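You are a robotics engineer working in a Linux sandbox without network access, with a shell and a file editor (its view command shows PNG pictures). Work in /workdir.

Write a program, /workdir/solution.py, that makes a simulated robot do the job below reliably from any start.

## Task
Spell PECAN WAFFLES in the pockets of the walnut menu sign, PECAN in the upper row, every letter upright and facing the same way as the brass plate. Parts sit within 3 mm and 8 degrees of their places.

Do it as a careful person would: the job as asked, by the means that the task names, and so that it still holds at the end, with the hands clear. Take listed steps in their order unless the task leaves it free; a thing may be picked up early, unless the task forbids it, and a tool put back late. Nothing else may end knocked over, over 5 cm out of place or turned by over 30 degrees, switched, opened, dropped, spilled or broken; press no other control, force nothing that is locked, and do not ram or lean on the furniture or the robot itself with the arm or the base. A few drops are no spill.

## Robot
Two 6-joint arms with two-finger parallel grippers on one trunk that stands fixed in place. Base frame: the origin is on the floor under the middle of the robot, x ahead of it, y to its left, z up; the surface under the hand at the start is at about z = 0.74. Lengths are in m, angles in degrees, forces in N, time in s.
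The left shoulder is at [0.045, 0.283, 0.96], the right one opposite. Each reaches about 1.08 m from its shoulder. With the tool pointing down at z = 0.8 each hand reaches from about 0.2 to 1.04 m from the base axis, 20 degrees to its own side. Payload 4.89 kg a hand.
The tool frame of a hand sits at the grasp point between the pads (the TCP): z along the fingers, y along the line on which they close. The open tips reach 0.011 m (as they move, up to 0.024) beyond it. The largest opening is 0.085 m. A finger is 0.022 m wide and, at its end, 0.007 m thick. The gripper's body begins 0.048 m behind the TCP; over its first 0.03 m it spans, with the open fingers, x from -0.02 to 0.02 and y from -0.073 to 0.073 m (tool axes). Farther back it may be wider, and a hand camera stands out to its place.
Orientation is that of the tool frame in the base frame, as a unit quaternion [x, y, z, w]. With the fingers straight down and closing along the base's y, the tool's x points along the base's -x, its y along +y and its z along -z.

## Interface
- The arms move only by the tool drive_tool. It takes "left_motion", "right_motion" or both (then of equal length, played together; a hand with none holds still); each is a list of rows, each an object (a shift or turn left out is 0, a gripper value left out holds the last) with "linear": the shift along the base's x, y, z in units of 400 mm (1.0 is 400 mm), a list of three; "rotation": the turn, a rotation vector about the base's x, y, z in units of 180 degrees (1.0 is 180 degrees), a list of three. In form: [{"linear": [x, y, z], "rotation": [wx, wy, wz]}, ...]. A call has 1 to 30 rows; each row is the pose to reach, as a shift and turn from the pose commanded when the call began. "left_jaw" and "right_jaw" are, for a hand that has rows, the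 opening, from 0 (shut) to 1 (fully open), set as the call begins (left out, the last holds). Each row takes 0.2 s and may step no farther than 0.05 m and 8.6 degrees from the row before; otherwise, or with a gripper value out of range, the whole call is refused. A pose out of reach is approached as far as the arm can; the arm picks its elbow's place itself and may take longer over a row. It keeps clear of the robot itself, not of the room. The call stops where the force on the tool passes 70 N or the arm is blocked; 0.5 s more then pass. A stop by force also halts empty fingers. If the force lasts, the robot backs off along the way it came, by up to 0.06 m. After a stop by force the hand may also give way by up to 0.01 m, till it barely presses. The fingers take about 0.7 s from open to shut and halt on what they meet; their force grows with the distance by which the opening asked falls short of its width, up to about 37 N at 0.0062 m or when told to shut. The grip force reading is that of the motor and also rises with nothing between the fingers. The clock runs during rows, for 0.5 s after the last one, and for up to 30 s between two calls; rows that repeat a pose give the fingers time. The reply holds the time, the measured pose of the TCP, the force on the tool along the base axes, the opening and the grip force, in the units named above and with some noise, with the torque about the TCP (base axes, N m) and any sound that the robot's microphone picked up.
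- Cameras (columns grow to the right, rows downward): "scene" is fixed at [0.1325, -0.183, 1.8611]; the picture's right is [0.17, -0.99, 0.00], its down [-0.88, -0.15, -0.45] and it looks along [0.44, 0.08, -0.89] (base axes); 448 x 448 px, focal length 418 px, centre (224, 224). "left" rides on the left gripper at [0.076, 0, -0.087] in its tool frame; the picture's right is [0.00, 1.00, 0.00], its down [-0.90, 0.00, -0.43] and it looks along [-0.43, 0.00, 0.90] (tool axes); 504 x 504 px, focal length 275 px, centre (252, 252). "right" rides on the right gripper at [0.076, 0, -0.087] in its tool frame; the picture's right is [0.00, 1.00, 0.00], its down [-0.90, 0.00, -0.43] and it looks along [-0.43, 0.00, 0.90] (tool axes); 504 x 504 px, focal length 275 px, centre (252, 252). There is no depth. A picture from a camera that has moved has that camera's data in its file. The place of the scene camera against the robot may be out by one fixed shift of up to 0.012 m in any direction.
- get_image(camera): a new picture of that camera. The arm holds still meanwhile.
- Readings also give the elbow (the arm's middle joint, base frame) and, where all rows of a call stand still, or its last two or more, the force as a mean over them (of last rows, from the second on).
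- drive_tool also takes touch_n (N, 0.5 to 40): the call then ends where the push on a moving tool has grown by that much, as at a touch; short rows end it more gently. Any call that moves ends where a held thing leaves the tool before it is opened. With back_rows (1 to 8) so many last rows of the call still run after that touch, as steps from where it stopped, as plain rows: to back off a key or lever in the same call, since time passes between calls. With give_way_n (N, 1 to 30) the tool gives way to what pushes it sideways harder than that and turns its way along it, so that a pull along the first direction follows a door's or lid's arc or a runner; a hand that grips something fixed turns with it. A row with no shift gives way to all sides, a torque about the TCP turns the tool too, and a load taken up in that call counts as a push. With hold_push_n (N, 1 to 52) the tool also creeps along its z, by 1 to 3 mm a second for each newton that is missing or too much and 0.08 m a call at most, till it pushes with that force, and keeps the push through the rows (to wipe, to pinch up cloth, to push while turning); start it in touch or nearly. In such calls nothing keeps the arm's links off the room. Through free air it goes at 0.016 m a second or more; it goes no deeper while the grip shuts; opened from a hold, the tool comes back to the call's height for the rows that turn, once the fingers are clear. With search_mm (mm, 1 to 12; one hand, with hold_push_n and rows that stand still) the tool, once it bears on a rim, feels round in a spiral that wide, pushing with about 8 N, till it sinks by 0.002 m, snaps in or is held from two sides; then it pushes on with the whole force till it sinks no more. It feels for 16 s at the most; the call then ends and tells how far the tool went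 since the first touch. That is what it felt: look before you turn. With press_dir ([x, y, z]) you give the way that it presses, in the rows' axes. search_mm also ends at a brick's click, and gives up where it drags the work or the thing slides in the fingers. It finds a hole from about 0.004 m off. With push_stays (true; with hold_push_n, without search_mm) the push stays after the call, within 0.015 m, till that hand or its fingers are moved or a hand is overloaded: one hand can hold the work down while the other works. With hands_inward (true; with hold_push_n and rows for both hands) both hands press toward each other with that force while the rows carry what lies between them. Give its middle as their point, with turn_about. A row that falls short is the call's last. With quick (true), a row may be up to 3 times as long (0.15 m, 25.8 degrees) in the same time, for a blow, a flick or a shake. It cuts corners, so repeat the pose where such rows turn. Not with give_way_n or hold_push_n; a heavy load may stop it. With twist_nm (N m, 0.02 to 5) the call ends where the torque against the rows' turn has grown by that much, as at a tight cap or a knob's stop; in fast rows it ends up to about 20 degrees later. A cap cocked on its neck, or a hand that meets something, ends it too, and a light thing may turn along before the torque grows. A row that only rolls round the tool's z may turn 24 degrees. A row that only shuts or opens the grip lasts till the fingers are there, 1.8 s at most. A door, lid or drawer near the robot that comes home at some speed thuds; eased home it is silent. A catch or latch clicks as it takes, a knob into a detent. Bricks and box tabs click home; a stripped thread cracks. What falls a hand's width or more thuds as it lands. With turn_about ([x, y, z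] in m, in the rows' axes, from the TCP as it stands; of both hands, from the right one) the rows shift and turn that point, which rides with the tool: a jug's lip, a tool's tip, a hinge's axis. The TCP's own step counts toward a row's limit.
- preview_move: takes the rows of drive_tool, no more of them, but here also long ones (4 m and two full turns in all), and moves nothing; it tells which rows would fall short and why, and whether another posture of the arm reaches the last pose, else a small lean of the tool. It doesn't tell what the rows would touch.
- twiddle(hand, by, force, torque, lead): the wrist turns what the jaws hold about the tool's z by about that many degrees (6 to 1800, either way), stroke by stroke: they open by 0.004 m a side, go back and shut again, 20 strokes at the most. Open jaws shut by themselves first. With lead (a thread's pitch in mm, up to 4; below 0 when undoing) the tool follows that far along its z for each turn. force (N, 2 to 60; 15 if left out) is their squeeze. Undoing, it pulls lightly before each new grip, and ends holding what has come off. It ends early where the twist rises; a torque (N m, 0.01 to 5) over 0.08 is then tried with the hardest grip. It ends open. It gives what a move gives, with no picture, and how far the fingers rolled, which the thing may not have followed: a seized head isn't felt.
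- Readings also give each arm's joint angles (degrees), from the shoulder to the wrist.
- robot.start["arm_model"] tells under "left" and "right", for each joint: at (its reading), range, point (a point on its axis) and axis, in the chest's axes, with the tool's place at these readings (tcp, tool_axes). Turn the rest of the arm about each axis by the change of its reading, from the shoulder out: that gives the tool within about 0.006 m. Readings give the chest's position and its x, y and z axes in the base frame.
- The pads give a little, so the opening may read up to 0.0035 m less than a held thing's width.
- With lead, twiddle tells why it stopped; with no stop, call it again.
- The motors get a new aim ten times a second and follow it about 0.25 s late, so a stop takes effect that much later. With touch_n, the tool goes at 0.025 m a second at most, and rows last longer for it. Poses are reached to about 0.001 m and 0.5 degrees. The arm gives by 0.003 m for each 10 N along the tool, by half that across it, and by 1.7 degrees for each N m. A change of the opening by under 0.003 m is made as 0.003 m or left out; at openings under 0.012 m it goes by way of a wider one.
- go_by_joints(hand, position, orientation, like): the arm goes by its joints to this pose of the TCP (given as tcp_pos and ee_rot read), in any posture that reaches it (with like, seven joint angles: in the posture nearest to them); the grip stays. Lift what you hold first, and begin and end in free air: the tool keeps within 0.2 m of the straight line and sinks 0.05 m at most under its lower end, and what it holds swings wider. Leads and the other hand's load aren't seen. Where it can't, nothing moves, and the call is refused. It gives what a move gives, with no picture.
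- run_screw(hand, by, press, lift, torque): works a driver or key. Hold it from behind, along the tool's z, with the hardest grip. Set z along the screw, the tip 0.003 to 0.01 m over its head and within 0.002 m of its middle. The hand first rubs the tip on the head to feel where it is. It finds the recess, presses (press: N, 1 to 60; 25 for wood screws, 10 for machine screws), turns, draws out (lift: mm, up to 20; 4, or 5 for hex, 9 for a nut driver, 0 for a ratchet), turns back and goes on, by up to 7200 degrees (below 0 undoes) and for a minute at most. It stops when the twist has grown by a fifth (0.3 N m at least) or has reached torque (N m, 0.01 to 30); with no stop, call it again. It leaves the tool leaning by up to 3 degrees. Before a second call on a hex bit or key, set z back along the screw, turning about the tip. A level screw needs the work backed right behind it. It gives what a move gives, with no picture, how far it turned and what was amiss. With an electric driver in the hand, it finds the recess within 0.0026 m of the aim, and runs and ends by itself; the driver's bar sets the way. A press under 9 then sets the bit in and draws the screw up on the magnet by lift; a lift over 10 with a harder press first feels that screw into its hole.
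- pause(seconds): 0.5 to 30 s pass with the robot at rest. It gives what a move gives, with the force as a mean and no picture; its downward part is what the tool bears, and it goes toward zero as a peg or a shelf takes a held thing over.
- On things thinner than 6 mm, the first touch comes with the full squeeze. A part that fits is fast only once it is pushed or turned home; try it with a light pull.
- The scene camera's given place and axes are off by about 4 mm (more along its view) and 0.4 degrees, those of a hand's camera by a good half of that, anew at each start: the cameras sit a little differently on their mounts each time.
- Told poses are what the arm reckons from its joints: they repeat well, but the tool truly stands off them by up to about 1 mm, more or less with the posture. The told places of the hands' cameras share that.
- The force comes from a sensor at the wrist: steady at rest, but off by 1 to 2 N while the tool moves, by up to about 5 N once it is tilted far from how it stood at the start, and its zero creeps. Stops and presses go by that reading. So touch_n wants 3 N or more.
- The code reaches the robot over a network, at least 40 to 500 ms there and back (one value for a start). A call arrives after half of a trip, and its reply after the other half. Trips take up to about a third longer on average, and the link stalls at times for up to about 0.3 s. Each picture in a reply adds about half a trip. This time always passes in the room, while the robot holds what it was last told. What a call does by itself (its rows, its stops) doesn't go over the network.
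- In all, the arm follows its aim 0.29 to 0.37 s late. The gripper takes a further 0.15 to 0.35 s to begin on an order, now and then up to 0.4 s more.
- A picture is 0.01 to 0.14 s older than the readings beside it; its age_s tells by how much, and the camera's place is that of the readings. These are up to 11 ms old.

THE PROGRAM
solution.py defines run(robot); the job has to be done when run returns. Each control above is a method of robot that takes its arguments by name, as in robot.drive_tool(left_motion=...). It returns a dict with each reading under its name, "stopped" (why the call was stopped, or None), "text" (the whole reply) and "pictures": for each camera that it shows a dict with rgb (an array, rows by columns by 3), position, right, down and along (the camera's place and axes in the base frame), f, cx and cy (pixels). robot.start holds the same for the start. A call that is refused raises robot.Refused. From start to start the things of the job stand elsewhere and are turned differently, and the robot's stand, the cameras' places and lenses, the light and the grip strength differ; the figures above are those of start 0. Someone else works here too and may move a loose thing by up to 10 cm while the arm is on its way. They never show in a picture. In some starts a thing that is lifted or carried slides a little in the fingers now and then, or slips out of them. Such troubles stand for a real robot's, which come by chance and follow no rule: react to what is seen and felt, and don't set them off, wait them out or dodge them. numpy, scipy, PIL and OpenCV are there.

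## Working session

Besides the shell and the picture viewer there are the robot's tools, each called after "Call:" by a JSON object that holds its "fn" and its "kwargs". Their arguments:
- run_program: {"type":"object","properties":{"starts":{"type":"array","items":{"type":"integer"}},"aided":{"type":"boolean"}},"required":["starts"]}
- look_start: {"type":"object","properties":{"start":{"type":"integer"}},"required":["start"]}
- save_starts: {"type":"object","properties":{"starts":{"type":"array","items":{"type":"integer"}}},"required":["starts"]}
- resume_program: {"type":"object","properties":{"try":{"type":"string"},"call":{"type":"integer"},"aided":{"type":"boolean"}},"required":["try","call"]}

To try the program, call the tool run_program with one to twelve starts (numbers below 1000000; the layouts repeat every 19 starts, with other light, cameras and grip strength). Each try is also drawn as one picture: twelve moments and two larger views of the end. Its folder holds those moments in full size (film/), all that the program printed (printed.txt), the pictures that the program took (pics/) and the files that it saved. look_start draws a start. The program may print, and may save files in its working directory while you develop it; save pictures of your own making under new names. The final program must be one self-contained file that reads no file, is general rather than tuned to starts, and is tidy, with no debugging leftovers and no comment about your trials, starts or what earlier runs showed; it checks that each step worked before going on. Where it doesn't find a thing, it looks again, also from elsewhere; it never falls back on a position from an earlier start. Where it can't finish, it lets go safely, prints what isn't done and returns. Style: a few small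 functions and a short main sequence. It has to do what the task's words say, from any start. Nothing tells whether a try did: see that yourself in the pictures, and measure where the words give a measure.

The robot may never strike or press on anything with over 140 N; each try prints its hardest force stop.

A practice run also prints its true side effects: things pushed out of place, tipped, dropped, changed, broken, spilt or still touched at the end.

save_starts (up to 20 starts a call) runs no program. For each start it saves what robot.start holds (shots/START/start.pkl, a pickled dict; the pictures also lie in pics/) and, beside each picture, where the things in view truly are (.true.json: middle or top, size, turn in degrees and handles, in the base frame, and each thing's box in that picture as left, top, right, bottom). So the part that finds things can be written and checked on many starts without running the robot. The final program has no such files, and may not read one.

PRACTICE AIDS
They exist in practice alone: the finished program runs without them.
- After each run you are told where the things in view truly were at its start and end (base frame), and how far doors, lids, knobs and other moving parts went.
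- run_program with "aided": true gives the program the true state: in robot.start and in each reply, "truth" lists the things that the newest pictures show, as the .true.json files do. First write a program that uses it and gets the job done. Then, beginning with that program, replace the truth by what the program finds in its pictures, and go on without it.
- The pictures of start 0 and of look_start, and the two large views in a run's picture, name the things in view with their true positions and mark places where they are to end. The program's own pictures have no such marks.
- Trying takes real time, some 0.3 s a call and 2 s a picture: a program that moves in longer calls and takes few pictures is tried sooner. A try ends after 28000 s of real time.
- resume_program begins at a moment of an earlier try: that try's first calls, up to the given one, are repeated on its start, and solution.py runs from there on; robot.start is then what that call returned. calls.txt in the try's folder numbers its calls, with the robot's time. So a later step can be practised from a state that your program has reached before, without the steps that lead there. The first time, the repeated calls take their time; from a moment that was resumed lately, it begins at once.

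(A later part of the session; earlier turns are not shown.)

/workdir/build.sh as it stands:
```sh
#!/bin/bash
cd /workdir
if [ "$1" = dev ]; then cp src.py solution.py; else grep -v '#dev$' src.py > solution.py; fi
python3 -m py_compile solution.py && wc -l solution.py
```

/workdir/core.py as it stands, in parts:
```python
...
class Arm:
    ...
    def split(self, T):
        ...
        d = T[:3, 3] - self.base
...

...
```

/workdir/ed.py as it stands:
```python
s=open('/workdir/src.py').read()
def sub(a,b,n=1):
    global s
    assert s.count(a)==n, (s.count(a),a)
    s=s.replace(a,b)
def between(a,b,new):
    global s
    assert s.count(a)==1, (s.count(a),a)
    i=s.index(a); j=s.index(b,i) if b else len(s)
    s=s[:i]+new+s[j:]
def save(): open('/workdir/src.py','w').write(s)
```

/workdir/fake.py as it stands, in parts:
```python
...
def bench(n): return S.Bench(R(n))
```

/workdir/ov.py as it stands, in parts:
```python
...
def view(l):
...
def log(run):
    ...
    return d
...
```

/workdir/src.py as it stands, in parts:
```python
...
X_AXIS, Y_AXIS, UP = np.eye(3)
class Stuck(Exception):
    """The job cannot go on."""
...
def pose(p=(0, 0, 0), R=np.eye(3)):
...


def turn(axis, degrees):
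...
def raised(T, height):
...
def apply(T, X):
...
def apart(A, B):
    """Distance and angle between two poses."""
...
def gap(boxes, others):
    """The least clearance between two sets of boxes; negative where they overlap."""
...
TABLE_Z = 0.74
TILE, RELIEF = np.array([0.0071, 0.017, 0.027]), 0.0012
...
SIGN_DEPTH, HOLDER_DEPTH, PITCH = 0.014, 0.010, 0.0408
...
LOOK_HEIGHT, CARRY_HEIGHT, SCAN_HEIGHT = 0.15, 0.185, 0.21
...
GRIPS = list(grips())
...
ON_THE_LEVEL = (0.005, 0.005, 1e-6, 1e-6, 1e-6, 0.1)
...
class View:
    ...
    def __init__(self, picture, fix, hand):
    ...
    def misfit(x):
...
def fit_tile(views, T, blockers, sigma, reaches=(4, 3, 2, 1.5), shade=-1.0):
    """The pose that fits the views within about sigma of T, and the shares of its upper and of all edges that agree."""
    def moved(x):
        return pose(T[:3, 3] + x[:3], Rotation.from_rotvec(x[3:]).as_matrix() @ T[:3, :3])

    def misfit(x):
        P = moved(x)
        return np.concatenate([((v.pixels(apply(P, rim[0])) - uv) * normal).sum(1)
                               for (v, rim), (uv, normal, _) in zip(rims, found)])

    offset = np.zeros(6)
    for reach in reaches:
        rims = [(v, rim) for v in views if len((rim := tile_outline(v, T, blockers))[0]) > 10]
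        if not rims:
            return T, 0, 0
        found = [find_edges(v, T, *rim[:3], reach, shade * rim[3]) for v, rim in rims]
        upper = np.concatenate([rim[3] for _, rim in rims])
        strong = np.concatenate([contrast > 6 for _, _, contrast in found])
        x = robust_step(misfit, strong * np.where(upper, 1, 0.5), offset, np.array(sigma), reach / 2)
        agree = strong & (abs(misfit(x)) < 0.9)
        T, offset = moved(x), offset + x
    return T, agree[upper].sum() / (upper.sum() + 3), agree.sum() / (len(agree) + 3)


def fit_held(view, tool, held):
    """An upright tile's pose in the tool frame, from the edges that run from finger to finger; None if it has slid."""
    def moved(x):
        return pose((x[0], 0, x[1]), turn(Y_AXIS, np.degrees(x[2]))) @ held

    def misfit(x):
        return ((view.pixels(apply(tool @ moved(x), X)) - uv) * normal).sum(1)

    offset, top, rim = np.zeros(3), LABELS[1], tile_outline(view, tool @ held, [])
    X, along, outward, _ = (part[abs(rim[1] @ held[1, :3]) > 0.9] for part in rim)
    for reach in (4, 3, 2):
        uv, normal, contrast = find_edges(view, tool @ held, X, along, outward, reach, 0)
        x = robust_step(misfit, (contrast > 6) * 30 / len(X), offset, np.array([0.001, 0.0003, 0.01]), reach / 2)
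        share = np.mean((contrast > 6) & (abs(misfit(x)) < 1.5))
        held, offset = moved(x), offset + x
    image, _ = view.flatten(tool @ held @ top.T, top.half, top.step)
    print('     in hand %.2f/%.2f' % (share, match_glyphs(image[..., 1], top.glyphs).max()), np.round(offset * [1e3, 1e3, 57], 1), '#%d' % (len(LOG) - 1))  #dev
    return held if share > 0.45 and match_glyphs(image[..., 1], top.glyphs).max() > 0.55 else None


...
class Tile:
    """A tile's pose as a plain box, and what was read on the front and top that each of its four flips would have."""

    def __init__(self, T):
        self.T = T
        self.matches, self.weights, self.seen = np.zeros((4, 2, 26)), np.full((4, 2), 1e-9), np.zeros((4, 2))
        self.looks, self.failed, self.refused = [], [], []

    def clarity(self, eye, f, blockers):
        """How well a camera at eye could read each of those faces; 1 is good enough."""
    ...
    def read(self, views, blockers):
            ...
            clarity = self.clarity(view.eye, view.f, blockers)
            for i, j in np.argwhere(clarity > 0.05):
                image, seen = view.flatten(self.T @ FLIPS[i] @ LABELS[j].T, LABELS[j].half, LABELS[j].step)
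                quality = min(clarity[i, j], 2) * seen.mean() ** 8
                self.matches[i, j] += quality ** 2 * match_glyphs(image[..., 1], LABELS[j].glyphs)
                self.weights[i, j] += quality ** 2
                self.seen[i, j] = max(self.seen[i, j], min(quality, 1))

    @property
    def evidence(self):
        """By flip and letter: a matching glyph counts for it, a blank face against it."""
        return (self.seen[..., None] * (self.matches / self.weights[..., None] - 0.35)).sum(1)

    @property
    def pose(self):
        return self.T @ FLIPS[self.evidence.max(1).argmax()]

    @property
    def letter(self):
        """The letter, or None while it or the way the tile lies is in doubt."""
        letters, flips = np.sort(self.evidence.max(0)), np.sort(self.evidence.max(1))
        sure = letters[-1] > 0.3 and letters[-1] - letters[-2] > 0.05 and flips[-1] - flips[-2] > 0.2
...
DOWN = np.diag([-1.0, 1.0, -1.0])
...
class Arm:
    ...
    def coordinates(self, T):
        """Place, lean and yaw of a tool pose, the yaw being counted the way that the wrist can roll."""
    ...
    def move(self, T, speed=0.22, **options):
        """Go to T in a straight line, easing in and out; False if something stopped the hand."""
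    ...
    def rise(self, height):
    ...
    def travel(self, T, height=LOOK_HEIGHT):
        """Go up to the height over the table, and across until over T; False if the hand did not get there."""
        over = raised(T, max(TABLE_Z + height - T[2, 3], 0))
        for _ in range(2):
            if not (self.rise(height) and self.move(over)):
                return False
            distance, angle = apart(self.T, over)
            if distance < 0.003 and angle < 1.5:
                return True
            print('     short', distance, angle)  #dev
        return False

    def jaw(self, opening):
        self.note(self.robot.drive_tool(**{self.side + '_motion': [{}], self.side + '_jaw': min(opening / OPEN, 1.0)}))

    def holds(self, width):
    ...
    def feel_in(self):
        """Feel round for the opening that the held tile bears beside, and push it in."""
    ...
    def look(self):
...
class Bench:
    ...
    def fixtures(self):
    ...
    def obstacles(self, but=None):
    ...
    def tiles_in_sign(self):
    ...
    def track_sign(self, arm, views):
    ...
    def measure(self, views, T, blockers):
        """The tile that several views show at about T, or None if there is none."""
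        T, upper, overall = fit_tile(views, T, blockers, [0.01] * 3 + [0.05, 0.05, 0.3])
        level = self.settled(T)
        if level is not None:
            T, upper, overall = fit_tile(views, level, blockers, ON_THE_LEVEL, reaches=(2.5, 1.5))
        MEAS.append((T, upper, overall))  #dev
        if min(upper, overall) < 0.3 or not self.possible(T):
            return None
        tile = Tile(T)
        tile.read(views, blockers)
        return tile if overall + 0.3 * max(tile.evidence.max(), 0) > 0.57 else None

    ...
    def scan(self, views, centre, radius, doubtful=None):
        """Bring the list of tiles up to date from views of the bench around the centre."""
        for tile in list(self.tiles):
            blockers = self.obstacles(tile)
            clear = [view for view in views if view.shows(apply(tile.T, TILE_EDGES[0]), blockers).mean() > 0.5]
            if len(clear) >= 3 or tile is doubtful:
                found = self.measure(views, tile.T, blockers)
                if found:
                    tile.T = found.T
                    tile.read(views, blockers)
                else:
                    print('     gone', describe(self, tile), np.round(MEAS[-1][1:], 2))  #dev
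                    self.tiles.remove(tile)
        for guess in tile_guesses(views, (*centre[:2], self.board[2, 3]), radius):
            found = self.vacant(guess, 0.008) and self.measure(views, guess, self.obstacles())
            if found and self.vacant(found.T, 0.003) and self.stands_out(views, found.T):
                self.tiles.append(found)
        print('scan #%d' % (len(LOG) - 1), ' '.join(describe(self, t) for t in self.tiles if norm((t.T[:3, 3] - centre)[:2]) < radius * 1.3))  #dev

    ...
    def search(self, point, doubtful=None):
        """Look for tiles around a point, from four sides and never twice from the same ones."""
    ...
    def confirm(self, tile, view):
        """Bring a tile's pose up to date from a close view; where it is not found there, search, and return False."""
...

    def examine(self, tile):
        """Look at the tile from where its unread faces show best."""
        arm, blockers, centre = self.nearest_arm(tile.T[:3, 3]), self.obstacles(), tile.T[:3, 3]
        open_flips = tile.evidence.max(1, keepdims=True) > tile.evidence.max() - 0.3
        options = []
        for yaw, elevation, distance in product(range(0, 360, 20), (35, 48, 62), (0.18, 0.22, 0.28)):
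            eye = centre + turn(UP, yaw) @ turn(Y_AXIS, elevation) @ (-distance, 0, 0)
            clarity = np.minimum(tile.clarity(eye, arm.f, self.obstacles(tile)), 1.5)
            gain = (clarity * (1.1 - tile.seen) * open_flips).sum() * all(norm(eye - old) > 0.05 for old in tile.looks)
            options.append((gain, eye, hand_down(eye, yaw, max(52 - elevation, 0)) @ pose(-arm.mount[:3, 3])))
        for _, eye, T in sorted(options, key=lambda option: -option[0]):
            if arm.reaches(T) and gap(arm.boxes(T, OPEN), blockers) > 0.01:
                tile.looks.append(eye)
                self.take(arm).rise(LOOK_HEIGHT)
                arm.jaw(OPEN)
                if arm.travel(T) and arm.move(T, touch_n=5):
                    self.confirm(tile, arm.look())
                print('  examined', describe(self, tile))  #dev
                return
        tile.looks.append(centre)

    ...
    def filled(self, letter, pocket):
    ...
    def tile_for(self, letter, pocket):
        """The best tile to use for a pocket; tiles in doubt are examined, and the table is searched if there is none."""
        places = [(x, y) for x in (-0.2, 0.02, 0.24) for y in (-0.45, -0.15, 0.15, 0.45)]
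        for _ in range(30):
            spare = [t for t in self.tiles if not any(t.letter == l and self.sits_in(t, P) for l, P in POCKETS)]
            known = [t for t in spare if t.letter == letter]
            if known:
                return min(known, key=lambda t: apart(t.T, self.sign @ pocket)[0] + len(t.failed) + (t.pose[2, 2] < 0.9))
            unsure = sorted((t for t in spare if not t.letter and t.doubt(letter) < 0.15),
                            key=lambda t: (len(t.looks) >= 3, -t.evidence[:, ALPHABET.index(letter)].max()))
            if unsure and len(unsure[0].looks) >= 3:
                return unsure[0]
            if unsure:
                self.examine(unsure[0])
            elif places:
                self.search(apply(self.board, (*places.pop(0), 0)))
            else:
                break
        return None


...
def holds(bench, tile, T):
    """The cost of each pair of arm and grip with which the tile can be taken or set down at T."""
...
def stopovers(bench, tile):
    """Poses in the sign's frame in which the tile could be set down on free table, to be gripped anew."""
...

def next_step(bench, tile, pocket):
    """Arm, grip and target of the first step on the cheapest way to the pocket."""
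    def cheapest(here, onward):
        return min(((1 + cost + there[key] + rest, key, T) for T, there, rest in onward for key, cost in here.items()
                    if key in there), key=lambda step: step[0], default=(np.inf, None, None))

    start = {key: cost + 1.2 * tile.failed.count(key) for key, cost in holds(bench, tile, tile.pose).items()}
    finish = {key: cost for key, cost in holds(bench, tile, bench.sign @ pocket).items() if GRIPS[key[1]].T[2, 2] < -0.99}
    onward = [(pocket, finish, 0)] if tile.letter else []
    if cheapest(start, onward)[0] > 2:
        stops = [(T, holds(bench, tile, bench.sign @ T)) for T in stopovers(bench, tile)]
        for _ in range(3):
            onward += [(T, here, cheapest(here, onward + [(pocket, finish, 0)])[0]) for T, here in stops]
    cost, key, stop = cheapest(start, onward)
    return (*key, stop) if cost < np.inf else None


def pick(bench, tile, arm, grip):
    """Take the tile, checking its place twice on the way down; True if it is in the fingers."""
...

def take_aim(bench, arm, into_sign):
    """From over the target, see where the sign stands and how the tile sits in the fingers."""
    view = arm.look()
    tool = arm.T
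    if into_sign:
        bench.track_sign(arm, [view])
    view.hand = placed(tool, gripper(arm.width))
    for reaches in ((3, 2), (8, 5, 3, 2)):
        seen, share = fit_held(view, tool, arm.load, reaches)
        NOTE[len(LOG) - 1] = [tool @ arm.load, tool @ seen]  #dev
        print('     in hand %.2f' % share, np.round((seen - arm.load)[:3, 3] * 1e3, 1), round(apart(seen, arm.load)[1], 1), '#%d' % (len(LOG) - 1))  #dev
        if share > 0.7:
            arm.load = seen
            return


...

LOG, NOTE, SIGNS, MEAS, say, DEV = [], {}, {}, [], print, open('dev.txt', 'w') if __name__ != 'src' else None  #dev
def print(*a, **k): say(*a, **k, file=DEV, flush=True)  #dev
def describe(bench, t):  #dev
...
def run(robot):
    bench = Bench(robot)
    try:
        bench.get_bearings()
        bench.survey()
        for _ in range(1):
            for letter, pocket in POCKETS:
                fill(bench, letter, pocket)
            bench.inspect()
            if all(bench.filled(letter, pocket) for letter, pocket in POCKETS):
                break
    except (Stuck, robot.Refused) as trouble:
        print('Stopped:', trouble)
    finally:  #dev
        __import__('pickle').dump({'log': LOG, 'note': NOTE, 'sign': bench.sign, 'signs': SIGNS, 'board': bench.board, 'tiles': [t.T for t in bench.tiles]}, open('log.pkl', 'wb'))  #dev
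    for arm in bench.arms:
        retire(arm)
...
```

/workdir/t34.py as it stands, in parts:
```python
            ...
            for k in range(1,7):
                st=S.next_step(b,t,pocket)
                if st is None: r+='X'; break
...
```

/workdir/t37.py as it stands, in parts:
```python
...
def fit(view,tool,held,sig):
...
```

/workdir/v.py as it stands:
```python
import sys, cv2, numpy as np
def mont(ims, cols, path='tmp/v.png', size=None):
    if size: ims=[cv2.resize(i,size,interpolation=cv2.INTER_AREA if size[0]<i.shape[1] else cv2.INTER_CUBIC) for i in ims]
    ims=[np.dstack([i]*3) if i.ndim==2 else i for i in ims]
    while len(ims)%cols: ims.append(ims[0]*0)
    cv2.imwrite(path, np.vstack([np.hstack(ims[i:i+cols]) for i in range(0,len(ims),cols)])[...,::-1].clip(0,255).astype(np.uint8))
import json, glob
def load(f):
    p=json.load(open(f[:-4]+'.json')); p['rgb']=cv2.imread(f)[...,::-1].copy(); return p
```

View /workdir/tmp/v.png

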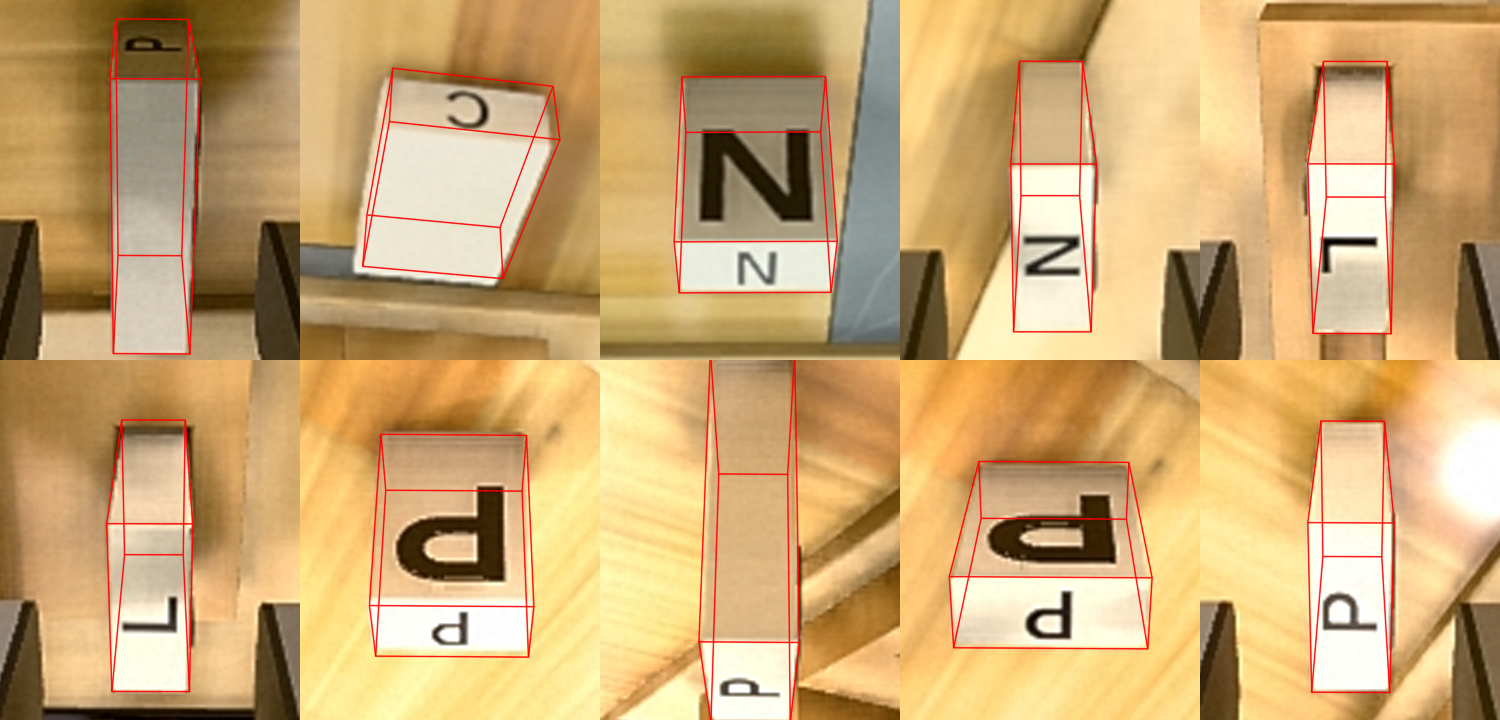

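```bash
cd /workdir && cat > t40.py <<'E'
from ov import *
import glob,os,re,fake
out=[]
for r in sorted(glob.glob('runs/016*')):
    d=log(os.path.basename(r)); b=fake.bench(int(r.split('start')[1])); b.sign=d['sign']; b.board=d['board']
    for m in re.finditer(r'confirm .*#(\d+)',open(r+'/dev.txt').read()):
        i=int(m.group(1)); out.append((r[-2:],i,d['log'][i],d['note'][i][0],b.fixtures()))
pickle.dump(out,open('tmp/conf.pkl','wb')); print(len(out))
E
python3 t40.py; cat > t41.py <<'E'
from ov import *
import sys
tol=float(sys.argv[1])
src=open('src.py').read().replace("agree = strong & (abs(misfit(x)) < 0.9)","agree = strong & (abs(misfit(x)) < %f)"%tol)
import types; M=types.ModuleType('src'); exec(src,M.__dict__)
rng=np.random.default_rng(0); R=[]
for run,i,l,T0,bl in pickle.load(open('tmp/conf.pkl','rb')):
    v=view(l)
    for neg in (0,1):
        T=T0 if not neg else S.pose(S.turn(S.UP,rng.uniform(0,360))@(rng.uniform(.015,.07),0,0))@T0
        starts=[T]+[S.pose(S.turn(S.UP,a)@(0.004,0,0))@T for a in (0,120,240)]
        F=[]
        for P in starts:
            P,u,o=M.fit_tile([v],P,bl,S.ON_THE_LEVEL,(5,3,2,2),shade=0); t=S.Tile(P); t.read([v],bl)
            F.append((u,o,max(t.evidence.max(),0),S.apart(P,T)[0]*1e3))
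        R.append((run,i,l[5],neg,np.array(F)))
pickle.dump(R,open('tmp/conf_%s.pkl'%sys.argv[1],'wb'))
E
(python3 t41.py 0.9 & python3 t41.py 1.3; wait); cat > t42.py <<'E'
import pickle,numpy as np
for tol in ('0.9','1.3'):
  R=pickle.load(open('tmp/conf_%s.pkl'%tol,'rb'))
  for pen in (.01,.03):
    o={0:[],1:[]}
    for run,i,who,neg,F in R:
        s=F[:,1]+.3*F[:,2]; k=(s-pen*F[:,3]).argmax(); o[neg].append((round(s[k],2),run,i,who[:4],round(F[k,3],1)))
    print(tol,pen,'pos',[float(x[0]) for x in sorted(o[0])[:6]],'neg',[float(x[0]) for x in sorted(o[1])[-12:]])
    print('   far',' '.join('%s#%d%s:%.1f'%x[1:] for x in o[0] if x[4]>2.5))
E
python3 t42.py
```

```text
335
0.9 0.01 pos [0.7, 0.72, 0.73, 0.73, 0.75, 0.77] neg [0.64, 0.64, 0.66, 0.68, 0.7, 0.7, 0.71, 0.77, 0.83, 0.86, 0.9, 1.09]
   far 39#84exam:3.2 39#85pick:4.4 40#62pick:3.5 42#61exam:3.2 42#67pick:3.8 53#85shif:2.9
0.9 0.03 pos [0.7, 0.72, 0.73, 0.73, 0.75, 0.77] neg [0.61, 0.63, 0.63, 0.64, 0.66, 0.66, 0.7, 0.71, 0.77, 0.86, 0.9, 1.09]
   far 39#84exam:3.2 39#85pick:4.4 40#62pick:3.5 42#61exam:3.2 42#67pick:3.8 53#85shif:2.9
1.3 0.01 pos [0.77, 0.8, 0.83, 0.86, 0.86, 0.86] neg [0.71, 0.71, 0.73, 0.75, 0.76, 0.77, 0.82, 0.83, 0.86, 0.9, 0.95, 1.09]
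   far 39#84exam:3.2 39#85pick:4.4 40#62pick:3.5 42#61exam:3.2 42#67pick:3.8 53#85shif:2.9
1.3 0.03 pos [0.77, 0.8, 0.83, 0.86, 0.86, 0.86] neg [0.71, 0.71, 0.71, 0.71, 0.73, 0.75, 0.77, 0.82, 0.86, 0.9, 0.95, 1.09]
   far 39#85pick:4.4 40#62pick:3.5 42#61exam:3.2 42#67pick:3.8 53#85shif:2.9
```

```bash
cd /workdir && cat > e.py <<'E'
from ed import *
sub("top.glyphs).max() > 0.55 else","top.glyphs).max() > 0.45 else")
between("""        blockers = self.obstacles(tile)
        starts = [tile.T]""","    def examine","""        blockers = self.obstacles(tile)
        starts = [tile.T] + [pose(turn(UP, angle) @ (0.004, 0, 0)) @ tile.T for angle in (0, 120, 240)]
        fits = [fit_tile([view], T, blockers, ON_THE_LEVEL, (5, 3, 2, 2), shade=0) for T in starts]
        score, T = max(((overall + Tile(T, [view], blockers).legibility, T) for T, _, overall in fits),
                       key=lambda fit: fit[0] - 20 * apart(fit[1], tile.T)[0])
        print('     confirm %.2f' % score, np.round((T - tile.T)[:2, 3] * 1e3, 1), round(apart(T, tile.T)[1], 1), '#%d' % (len(LOG) - 1))  #dev
        NOTE[len(LOG) - 1] = [tile.T, T]  #dev
        if score < 0.67:
            self.search(tile.T[:3, 3], tile)
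            return False
        tile.T = T
        tile.read([view], blockers)
        return True

""")
sub("""    def __init__(self, T):
        self.T = T
""","""    def __init__(self, T, views=(), blockers=()):
        self.T = T
""")
sub("""        self.looks, self.failed, self.refused = [], [], []
""","""        self.looks, self.failed, self.refused = [], [], []
        self.read(views, blockers)
""")
sub("""    @property
    def pose(self):""","""    @property
    def legibility(self):
        return 0.3 * max(self.evidence.max(), 0)

    @property
    def pose(self):""")
sub("""        tile = Tile(T)
        tile.read(views, blockers)
        return tile if overall + 0.3 * max(tile.evidence.max(), 0) > 0.57 else None""","""        tile = Tile(T, views, blockers)
        return tile if overall + tile.legibility > 0.57 else None""")
sub("""            known = [t for t in spare if t.letter == letter]
""","""            in_the_way = [t for t in spare if gap([(t.T, TILE)], [(self.sign @ pocket, TILE)]) < 0.002]
            known = in_the_way or [t for t in spare if t.letter == letter]
""")
sub("""                return min(known, key=lambda t: apart(t.T, self.sign @ pocket)[0] + len(t.failed) + (t.pose[2, 2] < 0.9))
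""","""                return min(known, key=lambda t: apart(t.T, self.sign @ pocket)[0] + len(t.failed) + (t.pose[2, 2] < 0.9)
                           - 2 * (t in self.tiles_in_sign()))
""")
sub('"""The best tile to use for a pocket; tiles','"""The tile to move next for a pocket; tiles')
sub("def next_step(bench, tile, pocket):","def next_step(bench, tile, letter, pocket):")
sub('''    """Arm, grip and target of the first step on the cheapest way to the pocket."""''','''    """Arm, grip and target of the first step on the cheapest way to the pocket; a wrong letter goes to the table."""''')
sub("if tile.letter else []","if tile.letter == letter else []")
sub("""    def jaw(self, opening):""",'''    def approach(self, T):
        """Go down to T, the last stretch by feel; False if something was in the way."""
        return self.move(raised(T, 0.04)) and self.move(T, 0.03, touch_n=5)

    def touch_down(self, z):
        """Sink gently until the load bears, to the height z at most."""
        self.move(raised(self.T, z - self.T[2, 3]), 0.012, touch_n=6)

    def jaw(self, opening):''')
between("def take_aim(","LOG, NOTE","""def seat(bench, arm, pocket, wary):
    \"\"\"See where the sign stands and how the tile sits in the fingers, and lower it by feel; True if it went in.\"\"\"
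    view = arm.look()
    held = fit_held(view, arm.T, arm.load)
    NOTE[len(LOG) - 1] = [arm.T @ arm.load]  #dev
    if held is None and wary:
        return False
    bench.track_sign(arm, [view])
    tool = bench.sign @ pocket @ inv(arm.load if held is None else held)
    if not (arm.travel(tool, CARRY_HEIGHT) and arm.approach(raised(tool, SIGN_DEPTH + 0.004))):
        return False
    arm.move(raised(tool, SIGN_DEPTH / 2), 0.012, give_way_n=1.5)
    print('     give', np.round((arm.T - tool)[:3, 3] * 1e3, 1), arm.reply[arm.side + '_wrist_force'], round(apart(arm.T, tool)[1], 1))  #dev
    arm.touch_down(tool[2, 3] - 0.004)
    print('     down', np.round((arm.T - tool)[:3, 3] * 1e3, 1), arm.reply[arm.side + '_wrist_force'], '' if arm.stopped else 'NO TOUCH')  #dev
    for _ in range(2):
        if arm.T[2, 3] > tool[2, 3] + 0.006:
            arm.feel_in()
            print('     felt', np.round((arm.T - tool)[:3, 3] * 1e3, 1), (arm.stopped or '')[31:50])  #dev
    return arm.T[2, 3] <= tool[2, 3] + 0.006


def stand(bench, arm, target):
    \"\"\"Lower the tile by feel onto the table; True if it bears there.\"\"\"
    tool = bench.sign @ target @ inv(arm.load)
    if not arm.approach(raised(tool, 0.016)):
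        return False
    arm.touch_down(tool[2, 3] - 0.008)
    print('     down', np.round((arm.T - tool)[:3, 3] * 1e3, 1), arm.reply[arm.side + '_wrist_force'], '' if arm.stopped else 'NO TOUCH')  #dev
    return True


def set_down(bench, tile, arm, grip, target, pocket):
    \"\"\"Carry the tile to the target in the sign's frame; True if it was let go there.\"\"\"
    if not (arm.travel(bench.sign @ target @ inv(arm.load), CARRY_HEIGHT) and arm.holds(grip.width)):
        return False
    down = seat(bench, arm, pocket, len(tile.refused) < 3) if target is pocket else stand(bench, arm, target)
    if down and arm.holds(grip.width):
        arm.jaw(grip.width + 0.009)
        arm.load = None
    return arm.load is None


def shift_tile(bench, tile, letter, pocket):
    \"\"\"Bring the tile one step nearer to the pocket, and see where it ends. If it will not go in, it goes to the table.\"\"\"
    step = next_step(bench, tile, letter, pocket)
    if step is None:
        print('  no step', describe(bench, tile))  #dev
        tile.failed.append(None)
        return bench.search(tile.T[:3, 3], tile)
    arm, i, target = step
    print('  step', describe(bench, tile), arm.side, 'grip', i, round(GRIPS[i].width, 3), 'lean', round(np.degrees(np.arccos(-min(1, max(-1, (tile.pose @ GRIPS[i].T)[2, 2]))))), 'pocket' if target is pocket else 'stop up %.0f' % target[2, 2], 't', arm.reply['clock'])  #dev
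    if not pick(bench, tile, arm, GRIPS[i]):
        tile.failed.append((arm, i))
        return
    tile.looks, tile.failed = [], []
    mishap(bench, arm, target)  #dev
    while not set_down(bench, tile, arm, GRIPS[i], target, pocket):
        arm.jaw(0)
        if not arm.holds(GRIPS[i].width):
            print('  LOST', arm.T[:3, 3].round(3), arm.width)  #dev
            arm.load = None
            return bench.search(arm.T[:3, 3])
        tile.refused.append((bench.sign @ target)[:3, 3])
        spare = [T for T in stopovers(bench, tile) if (arm, i) in holds(bench, tile, bench.sign @ T)]
        print('  refused', len(spare))  #dev
        if not spare or len(tile.refused) > 8:
            raise Stuck('a tile would not go down')
        target = spare[0]
    tile.T = bench.sign @ target @ inv(tile.pose) @ tile.T
    bench.tiles.append(tile)
    arm.rise(LOOK_HEIGHT + 0.02)
    view = arm.look()
    if target is pocket:
        bench.track_sign(arm, [view])
    bench.confirm(tile, view)


def fill(bench, letter, pocket):
    for _ in range(8):
        if bench.filled(letter, pocket):
            return
        tile = bench.tile_for(letter, pocket)
        if tile is None:
            return
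        shift_tile(bench, tile, letter, pocket)


def retire(arm):
    \"\"\"Lower any tile that is still in the hand until it bears, let go of it, and get clear.\"\"\"
    if arm.load is not None:
        arm.touch_down(TABLE_Z)
        arm.jaw(arm.width + 0.009)
    arm.travel(arm.home)


DROPS, RNG = 0.0, np.random.default_rng()  #dev
def mishap(bench, arm, target):  #dev
    if RNG.random() < DROPS:  #dev
        a, b = arm.coordinates(arm.T), arm.coordinates(bench.sign @ target @ inv(arm.load)); q = a + (b - a) * np.clip(RNG.uniform(-.3, 1.1), 0, 1)  #dev
        arm.travel(pose(q[:3], turn(q[3:6], 1) @ turn(UP, q[6]) @ DOWN), CARRY_HEIGHT); arm.jaw(arm.width + .006); arm.jaw(0); print('  DROP at', np.round(apply(inv(bench.sign), arm.T[:3, 3]) * 1e3))  #dev
        arm.travel = lambda *a: arm.__dict__.pop('travel') and False  #dev
""")
sub("for _ in range(1):","for _ in range(2):")
save()
E
python3 e.py && ./build.sh dev && sed -i 's/S.next_step(b,t,pocket)/S.next_step(b,t,t.name,pocket)/' t34.py && python3 t34.py 0 3 && python3 -m pyflakes src.py 2>/dev/null
```

```text
1013 solution.py
0 15 [ 0.64 -0.16] -7 A_3223 A11 C_2222 E1 E1 F1 F1 L11 N_2222 P_3333 S1 W1 8s
1 14 [ 0.71 -0.04] 1 A_3223 A11 C11 E1 E1 F1 F1 L11 N11 P|2222 S1 W1 4s
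2 15 [ 0.59 -0.  ] -5 A11 A11 C_3223 E1 E1 F1 F1 L11 N11 P11 S1 W1 3s
```

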